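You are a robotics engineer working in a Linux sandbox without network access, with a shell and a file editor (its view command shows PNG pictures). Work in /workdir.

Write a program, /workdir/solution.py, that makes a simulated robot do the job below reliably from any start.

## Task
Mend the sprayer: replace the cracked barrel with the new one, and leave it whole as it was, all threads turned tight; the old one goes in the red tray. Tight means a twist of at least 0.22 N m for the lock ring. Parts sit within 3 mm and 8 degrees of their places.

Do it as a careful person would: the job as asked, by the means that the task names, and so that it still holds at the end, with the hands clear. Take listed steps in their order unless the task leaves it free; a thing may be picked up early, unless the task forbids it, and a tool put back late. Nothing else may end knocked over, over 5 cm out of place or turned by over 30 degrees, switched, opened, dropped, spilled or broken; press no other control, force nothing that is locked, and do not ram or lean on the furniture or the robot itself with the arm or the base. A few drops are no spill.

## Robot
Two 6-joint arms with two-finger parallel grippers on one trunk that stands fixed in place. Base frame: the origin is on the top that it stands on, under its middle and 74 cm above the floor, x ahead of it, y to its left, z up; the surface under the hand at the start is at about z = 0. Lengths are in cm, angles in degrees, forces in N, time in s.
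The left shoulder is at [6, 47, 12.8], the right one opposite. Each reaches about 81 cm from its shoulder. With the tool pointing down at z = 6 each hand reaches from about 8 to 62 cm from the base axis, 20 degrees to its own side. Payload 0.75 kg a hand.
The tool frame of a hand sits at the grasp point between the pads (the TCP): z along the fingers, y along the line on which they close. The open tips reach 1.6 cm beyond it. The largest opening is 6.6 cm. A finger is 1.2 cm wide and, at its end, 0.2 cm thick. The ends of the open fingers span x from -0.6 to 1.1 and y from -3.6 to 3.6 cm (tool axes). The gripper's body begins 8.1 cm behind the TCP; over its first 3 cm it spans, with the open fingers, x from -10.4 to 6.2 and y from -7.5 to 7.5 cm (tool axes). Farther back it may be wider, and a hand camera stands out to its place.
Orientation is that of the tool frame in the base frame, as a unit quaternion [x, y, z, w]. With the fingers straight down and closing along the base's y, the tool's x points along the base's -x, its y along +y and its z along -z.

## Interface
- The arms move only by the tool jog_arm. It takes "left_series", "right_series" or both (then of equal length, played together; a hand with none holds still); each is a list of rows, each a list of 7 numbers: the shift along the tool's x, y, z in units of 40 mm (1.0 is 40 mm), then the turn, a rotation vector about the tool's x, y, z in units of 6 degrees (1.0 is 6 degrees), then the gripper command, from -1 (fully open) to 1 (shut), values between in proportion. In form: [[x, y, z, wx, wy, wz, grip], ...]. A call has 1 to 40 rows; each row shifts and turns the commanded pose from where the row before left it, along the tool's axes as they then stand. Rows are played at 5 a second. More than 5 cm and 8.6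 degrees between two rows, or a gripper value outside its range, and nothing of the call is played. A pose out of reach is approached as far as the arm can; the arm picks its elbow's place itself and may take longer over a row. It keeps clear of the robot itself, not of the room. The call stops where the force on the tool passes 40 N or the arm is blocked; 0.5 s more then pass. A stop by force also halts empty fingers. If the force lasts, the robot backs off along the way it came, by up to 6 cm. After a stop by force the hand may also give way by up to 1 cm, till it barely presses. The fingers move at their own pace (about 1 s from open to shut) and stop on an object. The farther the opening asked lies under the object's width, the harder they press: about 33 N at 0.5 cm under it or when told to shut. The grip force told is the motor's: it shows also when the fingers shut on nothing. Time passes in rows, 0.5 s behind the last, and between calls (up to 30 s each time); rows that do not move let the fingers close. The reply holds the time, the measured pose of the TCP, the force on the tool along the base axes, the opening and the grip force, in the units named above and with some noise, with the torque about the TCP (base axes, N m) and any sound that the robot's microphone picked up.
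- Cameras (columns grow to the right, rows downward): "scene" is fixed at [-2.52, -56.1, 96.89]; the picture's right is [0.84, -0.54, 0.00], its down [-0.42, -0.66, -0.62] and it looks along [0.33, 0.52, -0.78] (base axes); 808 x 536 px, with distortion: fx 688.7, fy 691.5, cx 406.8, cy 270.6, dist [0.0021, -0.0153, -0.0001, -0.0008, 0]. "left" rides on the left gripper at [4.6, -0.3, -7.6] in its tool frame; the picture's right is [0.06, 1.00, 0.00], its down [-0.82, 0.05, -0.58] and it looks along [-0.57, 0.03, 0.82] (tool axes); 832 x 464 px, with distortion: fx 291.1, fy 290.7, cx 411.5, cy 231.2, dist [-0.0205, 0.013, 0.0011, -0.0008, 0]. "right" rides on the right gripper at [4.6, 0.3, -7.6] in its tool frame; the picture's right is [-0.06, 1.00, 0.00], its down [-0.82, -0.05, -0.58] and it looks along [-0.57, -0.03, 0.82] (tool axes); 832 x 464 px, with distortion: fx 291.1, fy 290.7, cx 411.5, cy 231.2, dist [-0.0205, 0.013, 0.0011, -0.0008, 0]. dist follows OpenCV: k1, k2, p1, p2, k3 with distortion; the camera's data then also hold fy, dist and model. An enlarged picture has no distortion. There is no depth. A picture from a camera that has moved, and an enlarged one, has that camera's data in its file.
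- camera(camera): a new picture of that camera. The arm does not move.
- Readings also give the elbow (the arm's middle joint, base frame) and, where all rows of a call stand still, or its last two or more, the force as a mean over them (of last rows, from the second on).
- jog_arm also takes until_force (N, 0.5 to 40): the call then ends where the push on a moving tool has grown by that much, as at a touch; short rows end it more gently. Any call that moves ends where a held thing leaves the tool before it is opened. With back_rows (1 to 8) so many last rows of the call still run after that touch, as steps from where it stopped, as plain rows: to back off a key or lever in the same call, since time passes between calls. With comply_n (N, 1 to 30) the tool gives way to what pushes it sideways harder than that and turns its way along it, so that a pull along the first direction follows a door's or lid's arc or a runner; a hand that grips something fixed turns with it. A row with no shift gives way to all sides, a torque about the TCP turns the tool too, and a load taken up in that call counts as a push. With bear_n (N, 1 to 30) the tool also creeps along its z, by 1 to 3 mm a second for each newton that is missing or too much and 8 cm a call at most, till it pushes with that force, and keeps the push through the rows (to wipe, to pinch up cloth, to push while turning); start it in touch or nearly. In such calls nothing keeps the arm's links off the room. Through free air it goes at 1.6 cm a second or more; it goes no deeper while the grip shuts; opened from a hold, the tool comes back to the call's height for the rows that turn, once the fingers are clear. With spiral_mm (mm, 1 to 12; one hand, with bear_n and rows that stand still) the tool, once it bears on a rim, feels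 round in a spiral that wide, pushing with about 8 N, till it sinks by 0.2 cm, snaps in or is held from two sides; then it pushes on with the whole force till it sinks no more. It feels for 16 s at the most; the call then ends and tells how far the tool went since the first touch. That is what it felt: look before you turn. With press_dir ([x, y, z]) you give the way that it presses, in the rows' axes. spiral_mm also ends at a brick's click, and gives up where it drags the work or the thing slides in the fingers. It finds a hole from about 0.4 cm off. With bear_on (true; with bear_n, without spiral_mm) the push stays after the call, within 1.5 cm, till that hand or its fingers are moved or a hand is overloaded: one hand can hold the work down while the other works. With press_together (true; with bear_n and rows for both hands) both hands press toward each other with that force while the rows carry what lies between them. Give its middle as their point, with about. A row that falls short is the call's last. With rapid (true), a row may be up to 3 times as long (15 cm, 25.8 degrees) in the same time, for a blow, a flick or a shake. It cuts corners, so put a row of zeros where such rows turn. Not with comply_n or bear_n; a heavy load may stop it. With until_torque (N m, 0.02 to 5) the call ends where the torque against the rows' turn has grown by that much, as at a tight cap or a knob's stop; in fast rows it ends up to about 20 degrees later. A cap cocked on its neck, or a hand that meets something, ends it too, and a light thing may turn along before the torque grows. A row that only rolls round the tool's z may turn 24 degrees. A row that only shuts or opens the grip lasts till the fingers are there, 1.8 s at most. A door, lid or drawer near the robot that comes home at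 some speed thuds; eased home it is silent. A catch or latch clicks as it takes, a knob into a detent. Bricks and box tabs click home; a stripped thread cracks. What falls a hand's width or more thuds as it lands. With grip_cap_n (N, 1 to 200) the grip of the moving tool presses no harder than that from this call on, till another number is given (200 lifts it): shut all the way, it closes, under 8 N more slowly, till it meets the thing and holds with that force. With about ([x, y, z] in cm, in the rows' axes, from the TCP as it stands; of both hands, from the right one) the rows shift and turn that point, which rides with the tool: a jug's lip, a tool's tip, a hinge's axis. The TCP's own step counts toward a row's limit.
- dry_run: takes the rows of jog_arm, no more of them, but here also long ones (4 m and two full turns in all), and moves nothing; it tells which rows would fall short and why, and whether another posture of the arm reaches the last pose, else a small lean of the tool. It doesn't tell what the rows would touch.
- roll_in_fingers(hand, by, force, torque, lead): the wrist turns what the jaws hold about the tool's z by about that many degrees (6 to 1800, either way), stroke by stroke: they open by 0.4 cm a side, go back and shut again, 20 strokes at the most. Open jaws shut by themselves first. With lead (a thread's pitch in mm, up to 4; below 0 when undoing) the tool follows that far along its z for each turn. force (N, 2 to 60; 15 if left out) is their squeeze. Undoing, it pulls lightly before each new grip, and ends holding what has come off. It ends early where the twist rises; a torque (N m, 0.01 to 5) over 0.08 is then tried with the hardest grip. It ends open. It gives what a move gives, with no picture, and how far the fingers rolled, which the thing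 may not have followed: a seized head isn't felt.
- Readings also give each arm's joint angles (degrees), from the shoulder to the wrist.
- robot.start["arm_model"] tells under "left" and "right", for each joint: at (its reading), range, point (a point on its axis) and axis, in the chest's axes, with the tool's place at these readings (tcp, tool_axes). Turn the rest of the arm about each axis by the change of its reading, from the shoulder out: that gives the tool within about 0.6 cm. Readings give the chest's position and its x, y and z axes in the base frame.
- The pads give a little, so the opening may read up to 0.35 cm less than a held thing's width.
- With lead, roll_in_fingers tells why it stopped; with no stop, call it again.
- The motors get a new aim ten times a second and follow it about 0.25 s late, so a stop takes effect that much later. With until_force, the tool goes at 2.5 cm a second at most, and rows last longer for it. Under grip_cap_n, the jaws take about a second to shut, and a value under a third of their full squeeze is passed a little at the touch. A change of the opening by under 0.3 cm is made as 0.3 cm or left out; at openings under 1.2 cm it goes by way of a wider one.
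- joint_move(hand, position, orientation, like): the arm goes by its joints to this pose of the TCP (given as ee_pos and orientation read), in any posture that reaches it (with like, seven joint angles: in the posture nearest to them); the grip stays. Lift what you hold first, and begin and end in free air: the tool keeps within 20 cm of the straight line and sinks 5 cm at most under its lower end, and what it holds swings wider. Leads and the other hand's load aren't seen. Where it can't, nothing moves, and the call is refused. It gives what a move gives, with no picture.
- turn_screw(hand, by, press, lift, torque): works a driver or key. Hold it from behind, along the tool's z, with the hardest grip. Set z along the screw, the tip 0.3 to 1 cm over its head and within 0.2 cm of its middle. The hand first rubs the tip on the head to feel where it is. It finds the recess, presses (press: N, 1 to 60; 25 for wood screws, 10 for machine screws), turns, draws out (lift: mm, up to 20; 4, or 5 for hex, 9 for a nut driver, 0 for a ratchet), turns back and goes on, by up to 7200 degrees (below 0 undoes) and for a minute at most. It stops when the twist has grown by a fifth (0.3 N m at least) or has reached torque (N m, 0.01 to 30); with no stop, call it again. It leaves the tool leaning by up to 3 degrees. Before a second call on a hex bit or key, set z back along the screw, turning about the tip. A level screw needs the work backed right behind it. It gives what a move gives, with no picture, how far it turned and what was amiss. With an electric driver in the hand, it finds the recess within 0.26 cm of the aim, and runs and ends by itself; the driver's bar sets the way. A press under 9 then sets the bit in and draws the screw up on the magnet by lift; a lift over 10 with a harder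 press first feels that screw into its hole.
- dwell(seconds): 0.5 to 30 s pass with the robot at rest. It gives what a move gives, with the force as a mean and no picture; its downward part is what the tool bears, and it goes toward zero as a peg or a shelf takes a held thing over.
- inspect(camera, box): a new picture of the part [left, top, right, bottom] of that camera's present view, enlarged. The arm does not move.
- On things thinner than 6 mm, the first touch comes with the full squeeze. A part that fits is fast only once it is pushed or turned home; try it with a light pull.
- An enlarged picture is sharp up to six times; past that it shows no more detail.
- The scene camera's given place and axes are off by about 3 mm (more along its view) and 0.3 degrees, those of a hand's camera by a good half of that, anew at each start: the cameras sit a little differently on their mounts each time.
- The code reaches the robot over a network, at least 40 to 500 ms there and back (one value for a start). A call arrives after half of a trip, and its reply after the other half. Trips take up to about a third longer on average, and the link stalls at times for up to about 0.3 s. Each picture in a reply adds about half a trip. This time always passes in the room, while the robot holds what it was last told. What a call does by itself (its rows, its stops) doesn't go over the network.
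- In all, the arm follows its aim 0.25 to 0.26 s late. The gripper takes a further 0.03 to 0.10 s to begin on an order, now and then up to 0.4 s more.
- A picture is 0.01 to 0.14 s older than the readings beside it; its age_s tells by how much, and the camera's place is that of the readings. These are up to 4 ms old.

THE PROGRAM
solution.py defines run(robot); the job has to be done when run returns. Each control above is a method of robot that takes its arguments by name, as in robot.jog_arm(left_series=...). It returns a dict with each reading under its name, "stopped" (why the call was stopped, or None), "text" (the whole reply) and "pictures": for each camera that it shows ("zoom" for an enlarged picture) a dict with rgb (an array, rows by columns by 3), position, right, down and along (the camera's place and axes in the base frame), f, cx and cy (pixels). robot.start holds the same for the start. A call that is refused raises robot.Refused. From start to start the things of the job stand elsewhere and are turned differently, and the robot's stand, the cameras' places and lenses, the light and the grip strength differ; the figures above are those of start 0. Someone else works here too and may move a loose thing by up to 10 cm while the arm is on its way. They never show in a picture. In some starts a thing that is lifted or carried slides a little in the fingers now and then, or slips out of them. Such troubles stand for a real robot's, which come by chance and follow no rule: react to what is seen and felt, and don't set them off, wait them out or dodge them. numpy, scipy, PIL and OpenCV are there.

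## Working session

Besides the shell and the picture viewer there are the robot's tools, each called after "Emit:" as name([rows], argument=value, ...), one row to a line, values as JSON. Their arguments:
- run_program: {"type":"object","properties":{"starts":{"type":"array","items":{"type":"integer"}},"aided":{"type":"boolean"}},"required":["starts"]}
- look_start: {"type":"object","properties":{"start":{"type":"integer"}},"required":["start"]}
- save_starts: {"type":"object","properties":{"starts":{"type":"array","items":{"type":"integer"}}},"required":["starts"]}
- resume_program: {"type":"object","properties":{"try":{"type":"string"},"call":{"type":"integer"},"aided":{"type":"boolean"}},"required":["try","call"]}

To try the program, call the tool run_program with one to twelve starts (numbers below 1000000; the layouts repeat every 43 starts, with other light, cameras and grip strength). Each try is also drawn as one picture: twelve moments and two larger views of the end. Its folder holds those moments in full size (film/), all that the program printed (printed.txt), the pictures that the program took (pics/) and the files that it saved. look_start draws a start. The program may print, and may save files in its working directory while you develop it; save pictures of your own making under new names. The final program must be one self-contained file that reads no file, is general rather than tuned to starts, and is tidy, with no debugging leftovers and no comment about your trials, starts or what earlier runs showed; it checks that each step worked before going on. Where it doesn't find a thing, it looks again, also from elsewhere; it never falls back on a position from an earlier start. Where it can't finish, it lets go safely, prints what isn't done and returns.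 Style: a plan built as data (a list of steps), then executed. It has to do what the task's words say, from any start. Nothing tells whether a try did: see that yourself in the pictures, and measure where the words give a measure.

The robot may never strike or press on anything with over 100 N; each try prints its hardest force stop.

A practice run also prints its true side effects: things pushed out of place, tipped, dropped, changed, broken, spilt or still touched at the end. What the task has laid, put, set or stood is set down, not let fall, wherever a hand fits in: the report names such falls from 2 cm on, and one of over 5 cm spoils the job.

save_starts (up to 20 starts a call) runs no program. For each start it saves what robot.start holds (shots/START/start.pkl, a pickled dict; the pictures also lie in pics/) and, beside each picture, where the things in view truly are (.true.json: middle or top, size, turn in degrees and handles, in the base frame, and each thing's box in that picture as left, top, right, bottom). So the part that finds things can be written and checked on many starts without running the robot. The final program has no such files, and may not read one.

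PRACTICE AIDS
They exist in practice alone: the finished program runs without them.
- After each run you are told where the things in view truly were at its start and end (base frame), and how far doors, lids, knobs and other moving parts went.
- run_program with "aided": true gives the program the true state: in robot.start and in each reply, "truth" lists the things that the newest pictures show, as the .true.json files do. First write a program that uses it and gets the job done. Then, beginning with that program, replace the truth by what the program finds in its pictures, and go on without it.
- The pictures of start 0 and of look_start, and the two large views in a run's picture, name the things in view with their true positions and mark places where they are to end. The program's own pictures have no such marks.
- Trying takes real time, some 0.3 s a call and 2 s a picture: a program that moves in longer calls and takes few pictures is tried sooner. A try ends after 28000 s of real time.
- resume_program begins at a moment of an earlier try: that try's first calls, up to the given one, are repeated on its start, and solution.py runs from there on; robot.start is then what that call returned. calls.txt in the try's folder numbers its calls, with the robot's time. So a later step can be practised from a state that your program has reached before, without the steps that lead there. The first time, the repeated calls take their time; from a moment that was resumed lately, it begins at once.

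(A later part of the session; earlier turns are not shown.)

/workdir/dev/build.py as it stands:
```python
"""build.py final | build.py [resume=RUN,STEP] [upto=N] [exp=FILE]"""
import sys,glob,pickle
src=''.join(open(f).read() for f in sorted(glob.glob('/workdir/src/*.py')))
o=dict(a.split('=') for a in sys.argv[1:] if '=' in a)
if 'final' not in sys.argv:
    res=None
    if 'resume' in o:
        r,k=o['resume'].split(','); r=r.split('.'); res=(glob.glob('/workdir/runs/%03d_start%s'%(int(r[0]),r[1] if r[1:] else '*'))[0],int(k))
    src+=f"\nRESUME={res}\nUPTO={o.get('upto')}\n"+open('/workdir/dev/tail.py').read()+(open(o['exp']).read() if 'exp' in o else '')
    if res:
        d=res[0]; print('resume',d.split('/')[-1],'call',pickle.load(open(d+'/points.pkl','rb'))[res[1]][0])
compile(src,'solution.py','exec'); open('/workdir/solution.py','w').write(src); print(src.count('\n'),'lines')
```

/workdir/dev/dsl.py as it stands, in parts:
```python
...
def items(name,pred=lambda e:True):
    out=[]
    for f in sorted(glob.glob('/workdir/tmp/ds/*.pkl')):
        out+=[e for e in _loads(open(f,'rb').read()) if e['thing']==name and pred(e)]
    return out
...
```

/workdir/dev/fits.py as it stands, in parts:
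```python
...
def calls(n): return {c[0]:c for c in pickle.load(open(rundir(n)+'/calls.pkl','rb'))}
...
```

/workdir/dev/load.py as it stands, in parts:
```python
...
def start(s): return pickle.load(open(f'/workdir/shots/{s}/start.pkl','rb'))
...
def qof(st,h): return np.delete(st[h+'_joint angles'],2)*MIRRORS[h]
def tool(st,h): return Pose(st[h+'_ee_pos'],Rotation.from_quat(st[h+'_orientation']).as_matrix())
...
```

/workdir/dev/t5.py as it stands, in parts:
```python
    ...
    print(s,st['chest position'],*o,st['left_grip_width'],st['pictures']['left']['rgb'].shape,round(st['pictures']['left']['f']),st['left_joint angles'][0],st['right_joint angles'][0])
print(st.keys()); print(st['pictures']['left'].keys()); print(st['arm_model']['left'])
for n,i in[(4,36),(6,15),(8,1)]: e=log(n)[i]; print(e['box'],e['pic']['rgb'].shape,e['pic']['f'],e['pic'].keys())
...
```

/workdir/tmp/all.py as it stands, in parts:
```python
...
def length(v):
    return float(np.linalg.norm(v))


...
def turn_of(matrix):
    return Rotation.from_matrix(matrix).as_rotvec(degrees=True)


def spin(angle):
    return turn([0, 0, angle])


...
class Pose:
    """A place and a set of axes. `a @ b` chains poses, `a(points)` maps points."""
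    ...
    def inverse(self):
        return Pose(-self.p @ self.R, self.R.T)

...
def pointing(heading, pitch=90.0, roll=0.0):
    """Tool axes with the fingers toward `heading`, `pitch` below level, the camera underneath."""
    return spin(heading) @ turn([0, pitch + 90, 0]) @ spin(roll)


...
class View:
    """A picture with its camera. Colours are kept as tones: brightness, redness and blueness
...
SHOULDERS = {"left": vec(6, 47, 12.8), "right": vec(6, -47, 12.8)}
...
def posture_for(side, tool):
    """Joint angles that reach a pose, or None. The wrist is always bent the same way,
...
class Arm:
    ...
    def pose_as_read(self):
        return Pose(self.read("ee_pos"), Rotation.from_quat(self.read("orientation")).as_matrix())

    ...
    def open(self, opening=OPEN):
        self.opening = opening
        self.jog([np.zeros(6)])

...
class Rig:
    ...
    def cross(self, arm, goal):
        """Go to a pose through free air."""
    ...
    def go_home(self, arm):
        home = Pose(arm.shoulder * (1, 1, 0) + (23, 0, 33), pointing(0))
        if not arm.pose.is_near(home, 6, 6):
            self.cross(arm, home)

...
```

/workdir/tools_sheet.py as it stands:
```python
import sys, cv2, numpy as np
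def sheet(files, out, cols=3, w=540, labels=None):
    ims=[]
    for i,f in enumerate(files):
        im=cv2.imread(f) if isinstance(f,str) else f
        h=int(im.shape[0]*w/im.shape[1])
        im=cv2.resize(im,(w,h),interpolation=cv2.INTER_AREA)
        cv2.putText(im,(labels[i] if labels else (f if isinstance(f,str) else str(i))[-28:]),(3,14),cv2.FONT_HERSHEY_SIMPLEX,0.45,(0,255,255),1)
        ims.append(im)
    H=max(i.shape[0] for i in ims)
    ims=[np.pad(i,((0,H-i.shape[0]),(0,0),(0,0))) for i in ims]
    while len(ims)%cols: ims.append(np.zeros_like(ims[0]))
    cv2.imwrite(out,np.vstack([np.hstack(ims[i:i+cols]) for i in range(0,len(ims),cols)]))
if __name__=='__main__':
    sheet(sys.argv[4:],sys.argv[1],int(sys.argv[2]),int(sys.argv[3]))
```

```bash
cd /workdir && ls runs/032_start30/pics | grep png | tail -45 | tr '\n' ' '; cat runs/032_start30/pics/$(ls runs/032_start30/pics | grep left.json | tail -3 | head -1); cat dev/r24.py; cat dev/mock.py | head -70
```

```text
043_scene.png 046_right.png 047_right.png 058_left.png 062_left.png 064_left.png 074_left.png 083_left.png 085_left.png 088_left.png 099_left.png 107_left.png 110_left.png 112_left.png 123_left.png 125_left.png 137_left.png 139_left.png 149_left.png 154_left.png 161_left.png 163_left.png 165_left.png 176_left.png 183_left.png 185_left.png 187_left.png 189_left.png 192_left.png 199_left.png 201_left.png 213_left.png 215_left.png 218_left.png 223_left.png 225_left.png 231_left.png 242_left.png 245_left.png 255_left.png 262_left.png 272_left.png 275_left.png 286_left.png 289_left.png {"position": [6.14, 35.01, 13.64], "right": [0.7038, -0.7103, -0.0127], "down": [-0.59, -0.5944, 0.5465], "along": [-0.3958, -0.3771, -0.8373], "f": 291.1, "cx": 411.5, "cy": 231.2, "fy": 290.7, "dist": [-0.0205,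 0.013, 0.0011, -0.0008, 0], "model": "radial", "age_s": 0.031}"""planner-only Monte Carlo of bring() for fallen parts. r24.py seed n"""
import os,sys
os.environ['OMP_NUM_THREADS']='1'; os.environ['OPENBLAS_NUM_THREADS']='1'
exec(open("load.py").read()); RESUME=UPTO=None
_t=open('tail.py').read(); exec(_t[:_t.index('class _Rec')]); exec('class _Rec: pass'); exec(_t[_t.index('class _P('):_t.index('def run(')])
class PJ(Job):
    def pick_up(s,arm,part,place,grasp):
        s.story.append('%s%d'%(arm.side[0].upper(),round(180-angle_between(grasp.axis,UP)))); s.bench.places.pop(part); arm.load=part; arm.hold=grasp.inverse()
        s.set(arm,(place@grasp).raised(4))
    def set(s,arm,P):
        q=posture_for(arm.side,P); assert q is not None
        arm.readings[arm.side+'_joint angles']=np.insert((q-arm.errors)*MIRRORS[arm.side],2,0); T=tool_at(arm.side,q-arm.errors)
        arm.readings[arm.side+'_ee_pos']=T.p; arm.readings[arm.side+'_orientation']=Rotation.from_matrix(T.R).as_quat()
    def park(s,arm,haste=0.):
        pl=s.parking(arm,arm.load,arm.hold,haste)[1]
        if pl is None: raise Trouble('no room')
        s.bench.places[arm.load]=as_it_rests(arm.load,pl); arm.load=None; s.story.append('(%.0f,%.0f t%.0f)'%(*pl.p[:2],pl.tilt)); s.home(arm)
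    def home(s,arm): s.set(arm,Pose(arm.shoulder*(1,1,0)+(23,0,33),pointing(0)))
    def let_go_of_sprayer(s):
        if s.right.load is SPRAYER: s.right.load=None; s.home(s.right); s.story.append('letgo')
    def find(s,part,arms=None): s.bench.note(part,s.bench.lost[part])
    def hold_sprayer(s,away_from=None):
        if s.right.load is SPRAYER: return
        s.choose_work_place(away_from); r=s.rate_handle_grasps(s.work_place)
        if not np.isfinite(r.max()): raise Trouble('no handle')
        s.story.append('slide%.0f'%length(s.work_place.p[:2]-s.sprayer.p[:2])); s.bench.places[SPRAYER]=s.work_place; s.set(s.right,s.work_place@HANDLE_GRASPS[r.argmax()]); s.right.load=SPRAYER
rng=np.random.default_rng(int(sys.argv[1])); runs=sorted(glob.glob('/workdir/runs/024_*')); bad=[]; N=int(sys.argv[2]); tot={}
for k in range(N):
    d=runs[rng.integers(len(runs))]; P=pickle.load(open(d+'/points.pkl','rb')); step,part=[(8,NEW_BARREL),(9,RING),(11,PLUNGER),(12,CUP)][k%4]
    if step not in P: continue
    job=_loads(P[step][1]); job.__class__=PJ; job.bench.redraw(); job.story=[]; b=job.bench; was=b.places.pop(part); job.home(job.left)
    while True:
        c=was.p+rng.random()*(job.sprayer.p-was.p)+np.r_[rng.normal(0,7,2),0]; tilt=rng.choice([90,90,90,180,0] if part in(CUP,RING) else [90])
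        pose=part.resting(*c[:2],tilt,rng.uniform(0,360)); ce=pose(part.balls[:,:3])
        if b.distances(ce).min()>part.radius*.8 and b.free_within[cells(ce)].min()>1 and ce[:,0].min()>-3: break
    b.places[part]=pose; t0=time.time(); o=None
    for attempt in range(3):
        try: job.bring(part); o='ok'; break
        except Trouble as e: o=str(e); job.story.append('!')
    tot.setdefault(part.name,[]).append(o=='ok')
    if o!='ok' or '-v' in sys.argv: print(d[-7:],part.name,c[:2].round(),'t%d y%.0f'%(tilt,bearing(pose.axis)),'gap %.1f'%(b.distances(ce,[part]).min()-part.radius),o,' '.join(job.story),'%.0fs'%(time.time()-t0),flush=True)
print({k:'%d/%d'%(sum(v),len(v)) for k,v in tot.items()})
"""kinematic mock: exact arms, perfect sight, synthetic chart; tests the planner.  mock.py starts [-v] [-j seed]"""
import sys,os
os.environ['OMP_NUM_THREADS']='1'; os.environ['OPENBLAS_NUM_THREADS']='1'
from load import *
import traceback
V='-v' in sys.argv
EXTRA={4:('red tray',(31.7,7.3),-112),11:('red tray',(32.6,5.6),-84),12:('red tray',(28,12),-98)}
class Mock:
    class Refused(Exception): pass
    def __init__(s,n,seed=0):
        s.start=st=start(n); s.T=T=truths(n); s.q={h:qof(st,h) for h in('left','right')}; s.w={h:6.6 for h in s.q}; s.t=0; s.calls=0; s.pics=0; s.jm=0; s.worst=(9,'')
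        if n in EXTRA and 'red tray' not in T: T['red tray']=dict(centre=[*EXTRA[n][1],1.2],yaw=EXTRA[n][2])
        s.true={SPRAYER:standing(*T['hand sprayer']['centre'][:2],T['hand sprayer']['yaw']),TRAY:standing(*T['red tray']['centre'][:2],T['red tray']['yaw'])}
        b=T['barrel']; s.true[NEW_BARREL]=NEW_BARREL.resting(*b['centre'][:2],90 if b['tilt']>45 else 0,{5:180,17:90}.get(n,0))
        v=View(st['pictures']['scene']); b=Bench(); b.places=dict(s.true)
        for h in s.q: v.block_by_balls(arm_balls(h,s.q[h],6.6)[0]+(0,0,0,.6))
        b.chart(v,'scene'); g=np.where(b.charts['scene']==UNSEEN,BARE,b.charts['scene'])
        for k,t in T.items():
            if k.startswith(('trap','lure')): g[np.hypot(GRID_X-t['centre'][0],GRID_Y-t['centre'][1])<t['size'][0]/2+1]=WHITE if 'bucket' in k else CLUTTER
        s.g=g
        if seed:
            r=np.random.default_rng(seed*100+n)
            for _ in range(1000):
                th=[NEW_BARREL,NEW_BARREL,TRAY,SPRAYER][r.integers(4)]; p=s.true[th]; c=p(th.middle)+np.r_[r.uniform(-9,9,2),0]
                q=th.resting(*c[:2],[0,90][r.random()<.6],r.uniform(0,360)) if th is NEW_BARREL else standing(*c[:2],p.yaw+r.uniform(-35,35))
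                b.places={k:x for k,x in s.true.items() if k is not th}; b.charts['scene']=g; b.back=47; b.redraw()
                pts=q(np.vstack([so.outline(vec(0,0,50),1.)[0] for so in th.shape]))
                if b.distances(pts).min()>1.5 and b.free_within[cells(pts)].min()>0.9 and pts[:,0].min()>3: s.true[th]=q; s.note='%s->%s t%.0f'%(th.name,c.round(),q.tilt); break
    def reply(s):
        r={'stopped':None,'text':''}
        for h,q in s.q.items():
            P=tool_at(h,q); r.update({h+'_ee_pos':P.p,h+'_orientation':Rotation.from_matrix(P.R).as_quat(),h+'_joint angles':np.insert(q*MIRRORS[h],2,0),h+'_grip_width':s.w[h],h+'_moment':-(.6 if hasattr(s,'job') and s.job.wound>700 else .05)*P.axis})
        return r
    def jog_arm(s,**k):
        h='left' if 'left_series' in k else 'right'; arm=getattr(s.job,h); s.calls+=1; s.t+=.7
        for r in k[h+'_series']:
            r=np.array(r); s.t+=.2
            assert length(r[:3])*4<=5 and (length(r[3:6])*6<=8.6 or (not r[:5].any() and abs(r[5])<=4)),r
            P=tool_at(h,s.q[h])@Pose(r[:3]*4,turn(r[3:6]*6))
            if 'press_dir' in k: P=P@Pose(np.array(k['press_dir'])*.08*k['bear_n'])
            if isinstance(arm.load,Part):
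                f=P@arm.hold; d=f(arm.load.middle)-s.true[SPRAYER].p
                floor=(15.2 if arm.load is RING else arm.load.seat) if length(d[:2])<2 else (0 if f.tilt<45 else 1.5)
                if f.p[2]<floor: P=P.raised(floor-f.p[2])
            W=[JOINT_LOW.copy(),JOINT_HIGH.copy()]; JOINT_LOW[:]-=6; JOINT_HIGH[:]+=6.5
            q=posture_for(h,P); JOINT_LOW[:],JOINT_HIGH[:]=W
            if q is None: return {**s.reply(),'stopped':'out of reach'}
            assert abs(q-s.q[h]).max()<45,(q,s.q[h])
            s.q[h]=q; s.w[h]=(1-r[6])*3.3 if r[6]<1 else s.width if s.w[h]>4.9 or s.w[h]>s.width+2 else s.w[h]
            if arm.load and arm.hold and (arm.load is not SPRAYER or r[6]==1): s.true[arm.load]=P@arm.hold
        return {**s.reply(),'stopped':'torque' if 'until_torque' in k and s.job.wound>700 else None}
    def joint_move(s,hand,position,orientation,like):
        s.jm+=1; s.t+=4; q=posture_for(hand,Pose(position,Rotation.from_quat(orientation).as_matrix()).raised(-.8),np.delete(like,2)*MIRRORS[hand]); s.q[hand]=q; return s.reply()
class MJ(Job):
    def view(s,arm=None): s.robot.pics+=1; return 1
    def sight(s,arm,thing,radius): s.robot.pics+=1; s.bench.note(thing,as_it_rests(thing,s.robot.true[thing])); return 1
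    def overlook(s,*things):
        s.robot.pics+=1
        for t in things: s.bench.places[t]=s.robot.true[t]
        s.bench.charts['scene']=s.robot.g; s.bench.redraw()
    def check_hold(s,arm,view,free=True): pass
    def close_on(s,arm,part,grasp): s.robot.width=part.width; Job.close_on(s,arm,part,grasp); s.story.append('%s%d'%(arm.side[0].upper(),round(180-angle_between(grasp.axis,UP)))) if part is NEW_BARREL else 0
    def grip_handle(s): s.robot.width=1.4; Job.grip_handle(s); s.right.hold=s.right.pose.inverse()@s.robot.true[SPRAYER]
    def spot_in_sprayer(s,v,p): s.bench.fitted[p]=s.seat_of(p)
    def set_down(s,arm,place): s.story.append('%s(%.0f,%.0f)'%(arm.load.name.split()[-1][:2],*place.p[:2])); Job.set_down(s,arm,place)
    def route(s,arm,*ends):
        t=time.time(); c=Job.route(s,arm,*ends); s.robot.jm=max(s.robot.jm,time.time()-t)
        if c is not None: s.sf=[max(s.shortfall(arm,c[k:k+2],ends) for k in range(len(c)-1))]
        return c
    def cross(s,arm,goal):
```

```bash
cd /workdir/dev && python3 - <<'E'
from load import *
d='/workdir/runs/032_start30/pics/'
st=start(0); T0=tool(st,'left'); p=st['pictures']['left']; cam0=T0.inverse()@View(p).pose
ims=[];labels=[]
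for f in sorted(glob.glob(d+'*_left.json')):
    n=int(f.split('/')[-1][:3])
    if n<145: continue
    j=json.load(open(f)); P=Pose(j['position'],Rotation.from_matrix(np.array([j['right'],j['down'],j['along']]).T).as_matrix())@cam0.inverse()
    q=posture_for('left',P)
    print(n,P.p,'tilt %.1f'%P.tilt,'reach %.1f'%length((P.p-SHOULDERS['left'])[:2]),q)
    if n in(149,154,213,215,218,223,225,231,242,245,255,289): ims.append(cv2.imread(f[:-4]+'png')); labels.append(str(n))
sheet(ims,'/workdir/tmp/a.png',3,520,labels)
E
grep -n "set_down L\|pick_up L" ../runs/033_start30/trace.txt | cut -c1-160
```

```text
149 [11.28  3.89 17.9 ] tilt 177.7 reach 43.4 [ -83.4    16.53   77.28    0.83   88.37 -147.96]
154 [10.34 25.19  6.41] tilt 179.0 reach 22.2 [-79.06 -16.67 140.88   0.42  54.88 -16.17]
161 [10.2  25.47  7.83] tilt 177.0 reach 21.9 [-79.87 -16.47 137.54   1.14  61.75 -16.51]
163 [11.16  3.78 22.25] tilt 178.8 reach 43.5 [-83.68  15.5   70.47   1.05  94.51  -4.11]
165 [11.51  3.67 20.15] tilt 178.9 reach 43.7 [-83.05  15.93  73.85   0.65  91.06  -2.96]
176 [19.12 13.75 16.33] tilt 177.7 reach 35.7 [-68.78   2.32  99.69   0.57  80.23  -7.44]
183 [19.29 14.42 16.74] tilt 178.4 reach 35.2 [-67.96   0.7  100.88   0.27  79.97  -6.33]
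185 [15.03 25.44 21.39] tilt 179.4 reach 23.4 [-67.73 -23.6  116.11   0.54  87.64   3.71]
187 [14.7  25.73 21.04] tilt 178.5 reach 23.0 [-68.49 -23.59 116.79   0.85  88.05   3.29]
189 [21.89 27.73 17.8 ] tilt 178.3 reach 25.0 [-51.22 -18.81 119.1    0.91  81.2   12.25]
192 [22.03 27.74 13.97] tilt 178.6 reach 25.1 [-50.68 -16.93 124.99   0.59  73.2   12.92]
199 [11.29  4.14 29.64] tilt 178.5 reach 43.2 [-83.57  18.68  51.23   1.4  110.8   -3.62]
201 [11.43  3.54 28.17] tilt 178.3 reach 43.8 [-83.37  19.48  52.98   1.14 108.8   -3.9 ]
213 [11.3   4.12 22.93] tilt 178.8 reach 43.2 [-83.4   15.03  69.84   0.98  95.76  -4.03]
215 [10.18 24.97  9.23] tilt 179.1 reach 22.4 [-79.85 -18.65 136.31   0.76  62.95  43.41]
218 [10.11 25.58  5.12] tilt 178.2 reach 21.8 [-79.76 -13.87 141.39   0.85  54.17  42.99]
223 [ 8.05 37.45 20.99] tilt 178.8 reach 9.8 [-79.44 -50.93 132.07   0.77  99.84   3.01]
225 [ 2.86 31.57  9.49] tilt 178.9 reach 15.7 [-102.28  -33.52  146.36    0.67   68.06   35.2 ]
231 [ 3.01 31.98  6.08] tilt 178.5 reach 15.3 [-102.06  -29.83  151.49    0.72   59.71   36.45]
242 [ 3.06 31.57  9.61] tilt 179.1 reach 15.7 [-101.75  -34.14  146.45    0.81   68.12   36.2 ]
245 [ 2.99 31.75  5.76] tilt 178.4 reach 15.5 [-101.73  -28.61  151.43    0.52   58.73   36.88]
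255 [ 2.98 31.58  9.62] tilt 178.9 reach 15.7 [-101.99  -33.81  146.25    0.76   68.35   36.45]
262 [ 3.06 31.99  6.17] tilt 178.4 reach 15.3 [-101.77  -29.86  151.3     0.61   60.1    36.13]
272 [ 3.03 31.58  9.59] tilt 179.4 reach 15.7 [-101.6   -34.25  146.57    0.6    67.98   36.68]
275 [ 3.02 32.03  5.92] tilt 177.9 reach 15.3 [-101.86  -29.09  151.4     0.54   59.75   36.55]
286 [ 3.02 31.57  9.64] tilt 179.3 reach 15.7 [-101.54  -34.03  146.33    0.52   68.27   36.6 ]
289 [ 3.02 31.92  6.  ] tilt 178.2 reach 15.4 [-102.1   -29.32  151.36    0.81   59.6    36.25]
33: 12   26.0    pick_up L new barrel <[  9.08 -13.6   -0.95] y-75 t0.0> <[-0.2   0.   11.14] y180 t155.0>
44: 24   49.4    set_down L <[22. 27.  0.] y-60 t0.0>
86: 57  103.1    set_down L <[ 4. 21.  0.] y-90 t0.0>
110: 78  140.7    set_down L <[30. 37.  0.] y-30 t0.0>
160:125  225.4    set_down L <[30.  3.  0.] y-60 t0.0>
186:147  264.2    set_down L <[19.11 13.83 -0.09] y-28 t0.0>
206:158  281.2   pick_up L new barrel <[21.98 26.83 -0.14] y-60 t0.0> <[ 0.15  0.   10.9 ] y180 t180.0>
234:180  316.7   pick_up L lock ring <[30.18  2.89  0.11] y-60 t0.0> <[0.15 0.   2.05] y180 t180.0>
313:247  426.8   pick_up L plunger <[30.06 37.04 -0.36] y-30 t0.0> <[0.15 0.   9.  ] y180 t180.0>
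341:268  462.6   pick_up L dosing cup <[ 3.79 21.03 -0.12] y-90 t0.0> <[0.15 0.   2.7 ] y180 t180.0>
```

View /workdir/tmp/a.png

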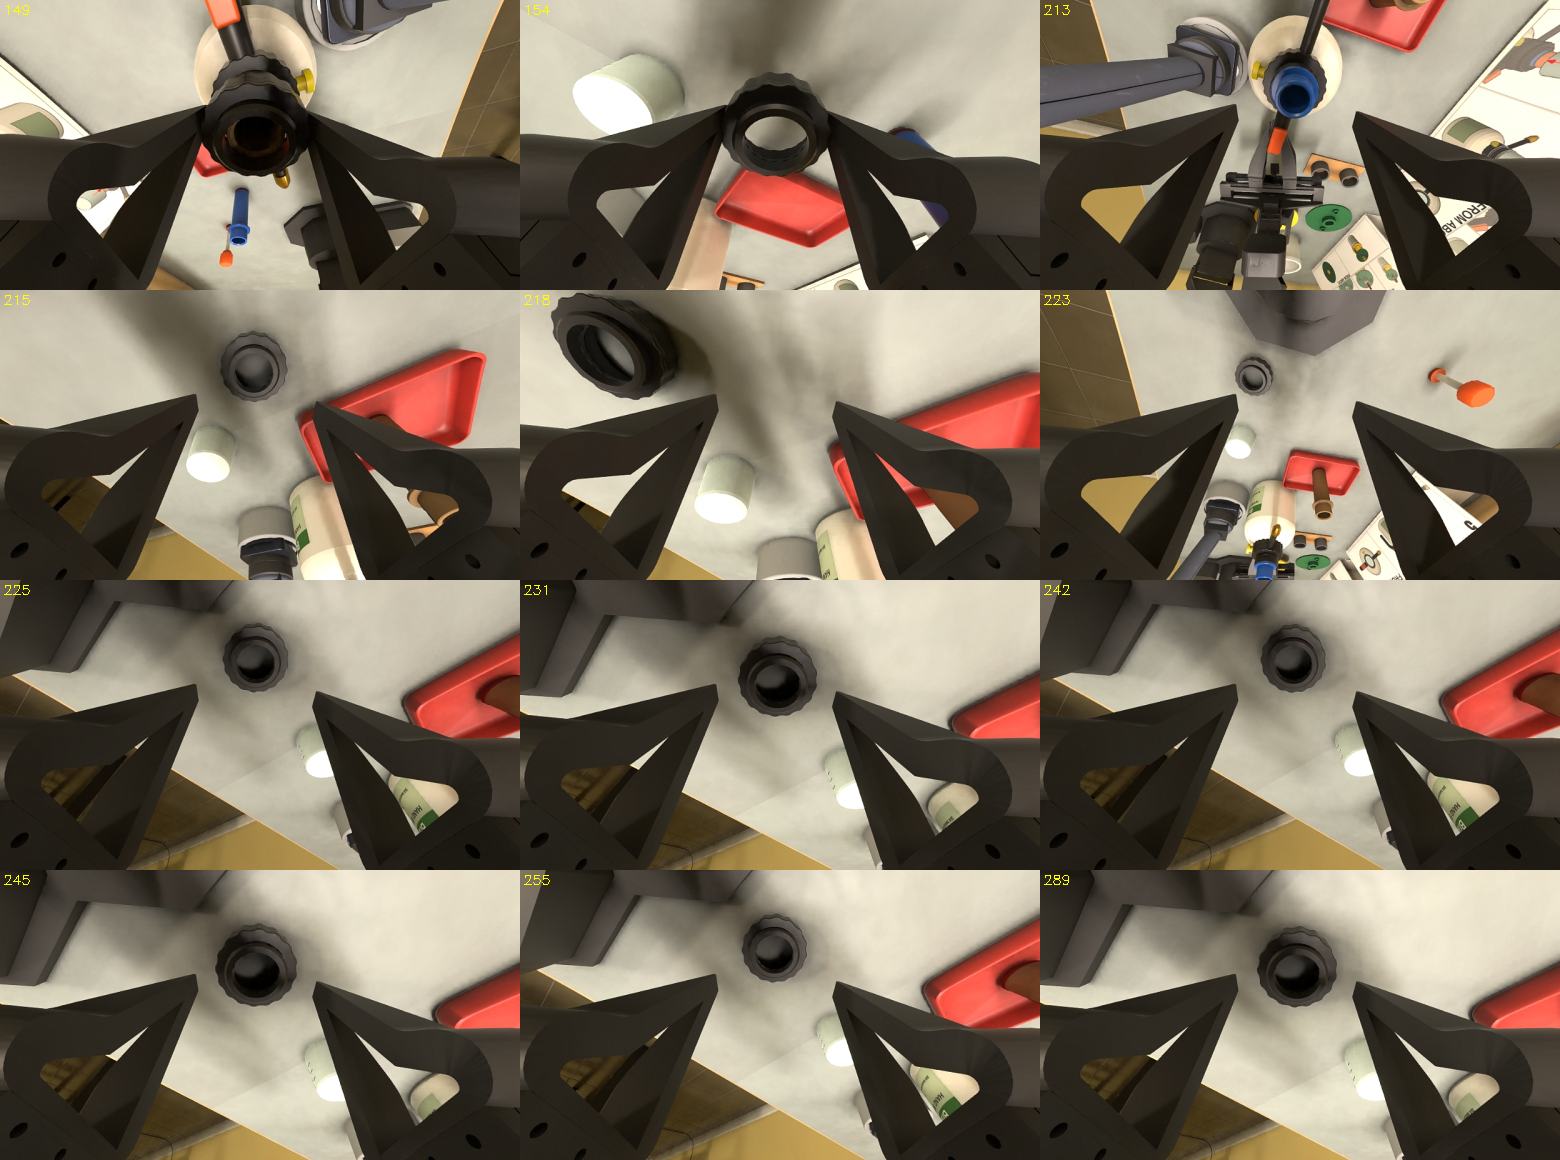

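```bash
cd /workdir/dev && python3 - <<'E'
from load import *
st=start(0)
for j in st['arm_model']['left']['joints'] if 'joints' in st['arm_model']['left'] else st['arm_model']['left'].items(): print(j)
import collections
mx=collections.defaultdict(list); notes=collections.Counter()
import re
for f in sorted(glob.glob('/workdir/runs/0[23]*/calls.pkl')):
    for n,name,kw,r in pickle.load(open(f,'rb')):
        if name!='jog_arm' or isinstance(r,str): continue
        for h in('left','right'):
            if h+'_series' in kw: mx[h].append(np.r_[qof(r,h),r[h+'_ee_pos']])
        for l in r['text'].split('\n'):
            if l and not l.startswith(('left_','right_','chest','time')): notes[re.sub(r'-?[0-9.]+','#',l)[:170]]+=1
for h in mx:
    A=np.array(mx[h]); print(h,A.min(0),A.max(0)); print(A[np.argsort(-A[:,2])[:8]])
for k,v in notes.most_common(30): print(v,k)
E
```

```text
('at', [49.18, 0.72, 0.01, 70.68, -0.04, 109.44, 49.03])
('range', [[-175.0, 175.0], [-104.0, 70.0], [0.0, 0.0], [2.0, 178.0], [-175.0, 175.0], [-105.0, 126.0], [-175.0, 175.0]])
('point', [[6.0, 47.0, -4.8], [6.0, 47.0, 0.0], [6.0, 47.0, 0.0], [10.14, 42.21, 29.93], [22.53, 27.87, 36.31], [28.73, 20.69, 39.5], [28.63, 20.81, 29.02]])
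('axis', [[0.0, 0.0, -1.0], [0.7567, 0.6537, 0.0], [0.0, 0.0, 0.0], [0.7567, 0.6537, 0.0], [-0.6196, 0.7172, -0.319], [0.7566, 0.6539, 0.0007], [0.0091, -0.0116, 0.9999]])
('slides', [False, False, False, False, False, False, False])
('tcp', [28.55, 20.92, 19.52])
('tool_axes', [[-1.0, 0.0015, 0.0083], [0.0016, 0.9999, 0.0116], [-0.0083, 0.0116, -0.9999]])
left [-110.1   -53.3    27.6  -106.9    31.3  -156.     -2.89  -17.11    1.57] [ 62.    60.8  151.7   45.5  126.1  162.9   47.75  74.26  40.92]
[[-36.7    5.2  151.7  -90.7   68.9  157.8   13.64  18.02   8.04]
 [ 60.4  -16.4  151.2    2.4   44.7   60.8   14.75  63.61   2.16]
 [ 60.2  -16.3  151.2    2.4   44.6   60.6   14.77  63.56   2.12]
 [-41.5   -8.3  150.9  -77.1   57.   -49.1   12.74  19.26   8.59]
 [ 61.2  -17.9  150.3    2.8   47.3   61.9   14.42  63.74   2.99]
 [-54.5    2.3  149.4  -94.7   48.9  -38.9   10.45  14.94   5.16]
 [-54.4    2.1  149.2  -94.8   49.4  -38.7   10.47  14.78   5.47]
 [-54.3    1.7  149.2  -94.3   49.1  -39.4   10.51  14.86   5.48]]
right [ -15.4   -49.8    41.5  -158.1    24.9  -164.8    -2.05  -48.22    2.19] [108.2   60.1  162.6  153.6  113.   167.9   45.72  23.01  33.61]
[[  84.1    -8.7   162.6  -147.6    54.6   163.     17.96  -16.06   12.08]
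 [  99.4    -2.5   154.6  -125.     56.9   158.9    14.25  -12.96   11.34]
 [  98.6    -1.6   153.5  -125.2    57.1   158.6    14.65  -12.46   11.49]
 [  88.8   -16.5   153.1  -111.4    41.8   132.8    19.07  -15.68   14.02]
 [  98.9    -1.3   152.5  -123.1    57.    157.3    14.79  -12.28   11.53]
 [  14.4     5.8   151.9    88.     76.9  -159.2    21.91  -22.83    9.85]
 [  99.6    -0.5   151.9  -122.3    58.1   156.7    14.62  -11.99   11.62]
 [  14.6     5.3   151.6    87.3    76.4  -158.2    21.85  -22.78    9.83]]
17118 left joints allow a turn about the tool's z of: [#, #]
2134 right joints allow a turn about the tool's z of: [#, #]
483 stops so far: #, the hardest at # N
71 stopped in row # (left hand): the torque grew by the amount asked; the commanded pose is now the measured one
11 stopped in row # (left hand): the force on the tool passed its limit at # N (the readings are from after the stop); the commanded pose is now the measured one
4 stopped in row # (left hand): the held thing left the tool; the commanded pose is now the measured one
2 stopped in row # (right hand): the held thing left the tool; the commanded pose is now the measured one
2 left hand out of reach, approached as far as the arm can: row # (row #: joint # at its end (# is at the shoulder); short by # cm and # degrees)
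2 left hand out of reach, approached as far as the arm can: row # (row #: the arm can't take that pose from this posture; short by # cm and # degrees)
1 stopped in row # (left hand): the arm was blocked (hand on something outside); the commanded pose is now the measured one
1 heard: thud
```

```bash
cd /workdir/dev && cat x29.py | head -30; grep -rn "dry_run" --include=*.py . | head
```

```text
def experiment(job):
    arm, part = job.left, OLD_BARREL
    for off in ((.3, 0), (-.3, 0), (.45, .2), (-.45, -.2), (0, .5), (0, -.5), (.3, -.3), (-.3, .3)):
        try:
            job.grip_in_sprayer(part); arm.load = part
            arm.settle(arm.pose.shifted(job.sprayer.R @ (*off, 0.1)), 0.08)
            n = len(_TR); job.lift_out(part); job.view(arm)
            print('@@', off, ' '.join(('r' if l.split('[')[1].count('.') > 2 else '') + l.split('] ')[1].split()[0] if ' bear ' in l else '|' for l in _TR[n:] if ' bear ' in l or ' settle ' in l), _tr(part)[4:], _tr(SPRAYER)[4:])
            job.insert(part)
        except Trouble as e:
            print('TROUBLE', e); job.recover(); job.look_for(part)
```

```bash
cd /workdir/dev && cat > x34.py <<'E'

def _dry(job, arm, goal):
    step = arm.pose_as_read.inverse() @ goal
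    r = job.robot.dry_run(**{arm.side + '_series': [[*map(float, step.p / 4), *map(float, turn_of(step.R) / 6), -1.0]]})
    return r
def experiment(job):
    arm = job.left; out = []
    job.go_home(arm)
    for b in (-100, 0):
        job.cross(arm, Pose(arm.shoulder * (1, 1, 0) + spin(b) @ (20, 0, 24), pointing(b)))
        for rel in (0, 45, 90, 135):
            for z in (2, 9):
                for r in (20, 17, 15.5, 14, 12, 10):
                    goal = Pose(arm.shoulder * (1, 1, 0) + spin(b) @ (r, 0, z), pointing(b - rel))
                    rep = _dry(job, arm, goal)
                    if not out: print(rep.keys())
                    out.append((b, rel, z, r, rep['text']))
                    print(b, rel, z, r, posture_for('left', goal), rep['text'][:260].replace('\n', ' | '))
E
python3 build.py upto=0 exp=x34.py
```

```text
2133 lines
```

Emit:
run_program(starts=[30], aided=true)

```text
start 30: the program ran to its end; ended at 13 s after 98 calls; force stops 0; side effects: none; picture: runs/034_start30/film.png
truly, at the start (base frame, cm): hand sprayer middle [21.2, -6.0, 7.9], turned -92.0 degrees; barrel middle [8.9, -13.9, 5.3], turned 25.0 degrees; dosing cup middle [21.2, -5.9, 18.5], turned -92.0 degrees; lock ring middle [21.2, -5.9, 15.9], turned -92.0 degrees; scrap top [18.8, 14.0, 0.4], turned -88.0 degrees; trap bucket middle [24.4, -50.0, 4.3], turned -90.0 degrees; leaflet middle [51.5, -50.0, 13.3], turned -90.0 degrees; trap roof middle [33.4, -35.0, 0.9], turned -90.0 degrees; trap funnel middle [17.9, -35.0, 2.2], turned -90.0 degrees
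truly, at the end (base frame, cm): hand sprayer middle [21.2, -6.0, 7.9], turned -92.0 degrees; barrel middle [8.9, -13.9, 5.3], turned 25.0 degrees; dosing cup middle [21.2, -5.9, 18.5], turned -92.0 degrees; lock ring middle [21.2, -5.9, 15.9], turned -92.0 degrees; scrap top [18.8, 14.0, 0.4], turned -88.0 degrees; trap bucket middle [24.4, -50.0, 4.3], turned -90.0 degrees; leaflet middle [51.5, -50.0, 13.3], turned -90.0 degrees; trap roof middle [33.4, -35.0, 0.9], turned -90.0 degrees; trap funnel middle [17.9, -35.0, 2.2], turned -90.0 degrees; red tray middle [18.8, 14.0, 1.2], turned -88.0 degrees
pose from here; it does with the tool turned by [0.0, 30.0, 0.0] degrees about the base axes)
0 90 9 10 [  0.   -49.56 154.67  -0.    74.88  90.  ] left hand would fall short: row 1 (row 1: the arm would meet the robot's body; short by 1.5 cm and 8.0 degrees; no clear posture reaches the last pose from here)
0 135 2 20 [  0.   -13.18 148.67  -0.    44.51 135.  ] every row is in reach
0 135 2 17 [  0.   -19.37 154.08  -0.    45.3  135.  ] left hand would fall short: row 1 (row 1: the arm would meet the robot's body; short by 1.2 cm and 8.0 degrees; no clear posture reaches the last pose from here; it does with the tool turned by [11.0, 11.0, 0.0] degrees about the base axes)
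0 135 2 15.5 [  0.   -22.81 156.67  -0.    46.13 135.  ] left hand would fall short: row 1 (row 1: the arm would meet the robot's body; short by 3.7 cm and 23.0 degrees; no clear posture reaches the last pose from here; it does with the tool turned by [0.0, 15.0, 0.0] degrees about the base axes)
0 135 2 14 [  0.   -26.53 159.19  -0.    47.34 135.  ] left hand would fall short: row 1 (row 1: the arm would meet the robot's body; short by 5.2 cm and 31.0 degrees; no clear posture reaches the last pose from here)
0 135 2 12 [  0.   -32.07 162.39  -0.    49.68 135.  ] left hand would fall short: row 1 (row 1: the arm would meet the robot's body; short by 7.6 cm and 44.0 degrees; no clear posture reaches the last pose from here)
0 135 2 10 None left hand would fall short: row 1 (row 1: the arm would meet the robot's body; short by 9.1 cm and 51.0 degrees; no clear posture reaches the last pose from here)
0 135 9 20 [  0.   -23.91 141.01  -0.    62.9  135.  ] every row is in reach
0 135 9 17 [  0.   -30.72 145.68  -0.    65.04 135.  ] every row is in reach
0 135 9 15.5 [  0.   -34.38 147.86  -0.    66.52 135.  ] every row is in reach
0 135 9 14 [  0.   -38.23 149.91  -0.    68.32 135.  ] every row is in reach
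0 135 9 12 [  0.   -43.69 152.43  -0.    71.27 135.  ] left hand would fall short: row 1 (row 1: the arm would meet the robot's body; short by 1.4 cm and 10.0 degrees; no clear posture reaches the last pose from here; it does with the tool turned by [21.0, 21.0, 0.0] degrees about the base axes)
0 135 9 10 [  0.   -49.56 154.67  -0.    74.88 135.  ] left hand would fall short: row 1 (row 1: the arm would meet the robot's body; short by 1.4 cm and 10.0 degrees; no clear posture reaches the last pose from here; it does with the tool turned by [21.0, 21.0, 0.0] degrees about the base axes)
```

```bash
cd /workdir && sed -E 's/left hand would fall short: row 1 \(row 1://; s/no clear posture reaches the last pose from here/NP/; s/it does with the tool turned.*//' runs/034_start30/printed.txt | cut -c1-170
```

```text
dict_keys(['stopped', 'text', 'every row is in reach', 'truth', 'pictures'])
-100 0 2 20 [-100.    -13.18  148.67   -0.     44.51    0.  ] every row is in reach
-100 0 2 17 [-100.    -19.37  154.08   -0.     45.3     0.  ] every row is in reach
-100 0 2 15.5 [-100.    -22.81  156.67   -0.     46.13   -0.  ] every row is in reach
-100 0 2 14 [-100.    -26.53  159.19   -0.     47.34   -0.  ] every row is in reach
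-100 0 2 12 [-100.    -32.07  162.39   -0.     49.68    0.  ]  the arm would meet the robot's body; short by 2.6 cm and 0.0 degrees; NP; 
-100 0 2 10 None  the arm would meet the robot's body; short by 5.2 cm and 0.0 degrees; NP)
-100 0 9 20 [-100.    -23.91  141.01   -0.     62.9    -0.  ] every row is in reach
-100 0 9 17 [-100.    -30.72  145.68   -0.     65.04   -0.  ] every row is in reach
-100 0 9 15.5 [-100.    -34.38  147.86   -0.     66.52   -0.  ] every row is in reach
-100 0 9 14 [-100.    -38.23  149.91   -0.     68.32    0.  ] every row is in reach
-100 0 9 12 [-100.    -43.69  152.43   -0.     71.27    0.  ] every row is in reach
-100 0 9 10 [-100.    -49.56  154.67   -0.     74.88    0.  ]  the arm would meet the robot's body; short by 1.9 cm and 0.0 degrees; NP)
-100 45 2 20 [-100.    -13.18  148.67   -0.     44.51   45.  ] every row is in reach
-100 45 2 17 [-100.    -19.37  154.08   -0.     45.3    45.  ] every row is in reach
-100 45 2 15.5 [-100.    -22.81  156.67   -0.     46.13   45.  ]  the arm would meet the robot's body; short by 2.9 cm and 6.0 degrees; NP; 
-100 45 2 14 [-100.    -26.53  159.19   -0.     47.34   45.  ]  the arm would meet the robot's body; short by 4.4 cm and 9.0 degrees; NP)
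-100 45 2 12 [-100.    -32.07  162.39   -0.     49.68   45.  ]  the arm would meet the robot's body; short by 6.5 cm and 13.0 degrees; NP)
-100 45 2 10 None  the arm would meet the robot's body; short by 8.6 cm and 16.0 degrees; NP)
-100 45 9 20 [-100.    -23.91  141.01   -0.     62.9    45.  ] every row is in reach
-100 45 9 17 [-100.    -30.72  145.68   -0.     65.04   45.  ] every row is in reach
-100 45 9 15.5 [-100.    -34.38  147.86   -0.     66.52   45.  ] every row is in reach
-100 45 9 14 [-100.    -38.23  149.91   -0.     68.32   45.  ]  the arm would meet the robot's body; short by 0.7 cm and 2.0 degrees; NP; 
-100 45 9 12 [-100.    -43.69  152.43   -0.     71.27   45.  ]  the arm would meet the robot's body; short by 1.9 cm and 5.0 degrees; NP; 
-100 45 9 10 [-100.    -49.56  154.67   -0.     74.88   45.  ]  the arm would meet the robot's body; short by 2.1 cm and 5.0 degrees; NP; 
-100 90 2 20 [-100.    -13.18  148.67   -0.     44.51   90.  ] every row is in reach
-100 90 2 17 [-100.    -19.37  154.08   -0.     45.3    90.  ]  the arm would meet the robot's body; short by 0.6 cm and 2.0 degrees; NP; 
-100 90 2 15.5 [-100.    -22.81  156.67   -0.     46.13   90.  ]  the arm would meet the robot's body; short by 4.7 cm and 19.0 degrees; NP; 
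-100 90 2 14 [-100.    -26.53  159.19   -0.     47.34   90.  ]  the arm would meet the robot's body; short by 6.3 cm and 25.0 degrees; NP)
-100 90 2 12 [-100.    -32.07  162.39   -0.     49.68   90.  ]  the arm would meet the robot's body; short by 8.1 cm and 32.0 degrees; NP)
-100 90 2 10 None  the arm would meet the robot's body; short by 9.5 cm and 36.0 degrees; NP)
-100 90 9 20 [-100.    -23.91  141.01   -0.     62.9    90.  ] every row is in reach
-100 90 9 17 [-100.    -30.72  145.68   -0.     65.04   90.  ] every row is in reach
-100 90 9 15.5 [-100.    -34.38  147.86   -0.     66.52   90.  ] every row is in reach
-100 90 9 14 [-100.    -38.23  149.91   -0.     68.32   90.  ]  the arm would meet the robot's body; short by 1.5 cm and 9.0 degrees; NP; 
-100 90 9 12 [-100.    -43.69  152.43   -0.     71.27   90.  ]  the arm would meet the robot's body; short by 1.7 cm and 10.0 degrees; NP; 
-100 90 9 10 [-100.    -49.56  154.67   -0.     74.88   90.  ]  the arm would meet the robot's body; short by 1.9 cm and 10.0 degrees; NP)
-100 135 2 20 [-100.    -13.18  148.67   -0.     44.51  135.  ] every row is in reach
-100 135 2 17 [-100.    -19.37  154.08   -0.     45.3   135.  ] every row is in reach
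-100 135 2 15.5 [-100.    -22.81  156.67   -0.     46.13  135.  ]  the arm would meet the robot's body; short by 4.5 cm and 27.0 degrees; NP; 
-100 135 2 14 [-100.    -26.53  159.19   -0.     47.34  135.  ]  the arm would meet the robot's body; short by 6.1 cm and 37.0 degrees; NP; 
-100 135 2 12 [-100.    -32.07  162.39   -0.     49.68  135.  ]  the arm would meet the robot's body; short by 8.1 cm and 47.0 degrees; NP)
-100 135 2 10 None  the arm would meet the robot's body; short by 9.4 cm and 54.0 degrees; NP)
-100 135 9 20 [-100.    -23.91  141.01   -0.     62.9   135.  ] every row is in reach
-100 135 9 17 [-100.    -30.72  145.68   -0.     65.04  135.  ] every row is in reach
-100 135 9 15.5 [-100.    -34.38  147.86   -0.     66.52  135.  ] every row is in reach
-100 135 9 14 [-100.    -38.23  149.91   -0.     68.32  135.  ] every row is in reach
-100 135 9 12 [-100.    -43.69  152.43   -0.     71.27  135.  ]  the arm would meet the robot's body; short by 1.7 cm and 13.0 degrees; NP; 
-100 135 9 10 [-100.    -49.56  154.67   -0.     74.88  135.  ]  the arm would meet the robot's body; short by 1.8 cm and 13.0 degrees; NP; 
0 0 2 20 [  0.   -13.18 148.67   0.    44.51   0.  ] every row is in reach
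0 0 2 17 [  0.   -19.37 154.08   0.    45.3    0.  ] every row is in reach
0 0 2 15.5 [  0.   -22.81 156.67   0.    46.13   0.  ] every row is in reach
0 0 2 14 [  0.   -26.53 159.19   0.    47.34   0.  ] every row is in reach
0 0 2 12 [  0.   -32.07 162.39   0.    49.68   0.  ]  the arm would meet the robot's body; short by 2.8 cm and 0.0 degrees; NP; 
0 0 2 10 None  the arm would meet the robot's body; short by 5.5 cm and 0.0 degrees; NP)
0 0 9 20 [  0.   -23.91 141.01   0.    62.9    0.  ] every row is in reach
0 0 9 17 [  0.   -30.72 145.68   0.    65.04   0.  ] every row is in reach
0 0 9 15.5 [  0.   -34.38 147.86   0.    66.52   0.  ] every row is in reach
0 0 9 14 [  0.   -38.23 149.91   0.    68.32   0.  ] every row is in reach
0 0 9 12 [  0.   -43.69 152.43   0.    71.27   0.  ] every row is in reach
0 0 9 10 [  0.   -49.56 154.67   0.    74.88   0.  ]  the arm would meet the robot's body; short by 1.5 cm and 0.0 degrees; NP)
0 45 2 20 [  0.   -13.18 148.67  -0.    44.51  45.  ] every row is in reach
0 45 2 17 [  0.   -19.37 154.08  -0.    45.3   45.  ] every row is in reach
0 45 2 15.5 [  0.   -22.81 156.67  -0.    46.13  45.  ]  the arm would meet the robot's body; short by 2.5 cm and 5.0 degrees; NP; 
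0 45 2 14 [  0.   -26.53 159.19  -0.    47.34  45.  ]  the arm would meet the robot's body; short by 4.2 cm and 8.0 degrees; NP; 
0 45 2 12 [  0.   -32.07 162.39  -0.    49.68  45.  ]  the arm would meet the robot's body; short by 6.2 cm and 11.0 degrees; NP)
0 45 2 10 None  the arm would meet the robot's body; short by 8.2 cm and 15.0 degrees; NP)
0 45 9 20 [  0.   -23.91 141.01  -0.    62.9   45.  ] every row is in reach
0 45 9 17 [  0.   -30.72 145.68  -0.    65.04  45.  ] every row is in reach
0 45 9 15.5 [  0.   -34.38 147.86  -0.    66.52  45.  ] every row is in reach
0 45 9 14 [  0.   -38.23 149.91  -0.    68.32  45.  ] every row is in reach
0 45 9 12 [  0.   -43.69 152.43  -0.    71.27  45.  ]  the arm would meet the robot's body; short by 1.3 cm and 3.0 degrees; NP; 
0 45 9 10 [  0.   -49.56 154.67  -0.    74.88  45.  ]  the arm would meet the robot's body; short by 1.6 cm and 4.0 degrees; NP)
0 90 2 20 [  0.   -13.18 148.67  -0.    44.51  90.  ] every row is in reach
0 90 2 17 [  0.   -19.37 154.08  -0.    45.3   90.  ] every row is in reach
0 90 2 15.5 [  0.   -22.81 156.67  -0.    46.13  90.  ]  the arm would meet the robot's body; short by 3.7 cm and 15.0 degrees; NP; 
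0 90 2 14 [  0.   -26.53 159.19  -0.    47.34  90.  ]  the arm would meet the robot's body; short by 5.2 cm and 20.0 degrees; NP)
0 90 2 12 [  0.   -32.07 162.39  -0.    49.68  90.  ]  the arm would meet the robot's body; short by 7.2 cm and 28.0 degrees; NP)
0 90 2 10 None  the arm would meet the robot's body; short by 8.8 cm and 33.0 degrees; NP)
0 90 9 20 [  0.   -23.91 141.01  -0.    62.9   90.  ] every row is in reach
0 90 9 17 [  0.   -30.72 145.68  -0.    65.04  90.  ] every row is in reach
0 90 9 15.5 [  0.   -34.38 147.86  -0.    66.52  90.  ] every row is in reach
0 90 9 14 [  0.   -38.23 149.91  -0.    68.32  90.  ]  the arm would meet the robot's body; short by 0.9 cm and 5.0 degrees; NP; 
0 90 9 12 [  0.   -43.69 152.43  -0.    71.27  90.  ]  the arm would meet the robot's body; short by 1.5 cm and 8.0 degrees; NP; 
0 90 9 10 [  0.   -49.56 154.67  -0.    74.88  90.  ]  the arm would meet the robot's body; short by 1.5 cm and 8.0 degrees; NP)
0 135 2 20 [  0.   -13.18 148.67  -0.    44.51 135.  ] every row is in reach
0 135 2 17 [  0.   -19.37 154.08  -0.    45.3  135.  ]  the arm would meet the robot's body; short by 1.2 cm and 8.0 degrees; NP; 
0 135 2 15.5 [  0.   -22.81 156.67  -0.    46.13 135.  ]  the arm would meet the robot's body; short by 3.7 cm and 23.0 degrees; NP; 
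0 135 2 14 [  0.   -26.53 159.19  -0.    47.34 135.  ]  the arm would meet the robot's body; short by 5.2 cm and 31.0 degrees; NP)
0 135 2 12 [  0.   -32.07 162.39  -0.    49.68 135.  ]  the arm would meet the robot's body; short by 7.6 cm and 44.0 degrees; NP)
0 135 2 10 None  the arm would meet the robot's body; short by 9.1 cm and 51.0 degrees; NP)
0 135 9 20 [  0.   -23.91 141.01  -0.    62.9  135.  ] every row is in reach
0 135 9 17 [  0.   -30.72 145.68  -0.    65.04 135.  ] every row is in reach
0 135 9 15.5 [  0.   -34.38 147.86  -0.    66.52 135.  ] every row is in reach
0 135 9 14 [  0.   -38.23 149.91  -0.    68.32 135.  ] every row is in reach
0 135 9 12 [  0.   -43.69 152.43  -0.    71.27 135.  ]  the arm would meet the robot's body; short by 1.4 cm and 10.0 degrees; NP; 
0 135 9 10 [  0.   -49.56 154.67  -0.    74.88 135.  ]  the arm would meet the robot's body; short by 1.4 cm and 10.0 degrees; NP; 
```

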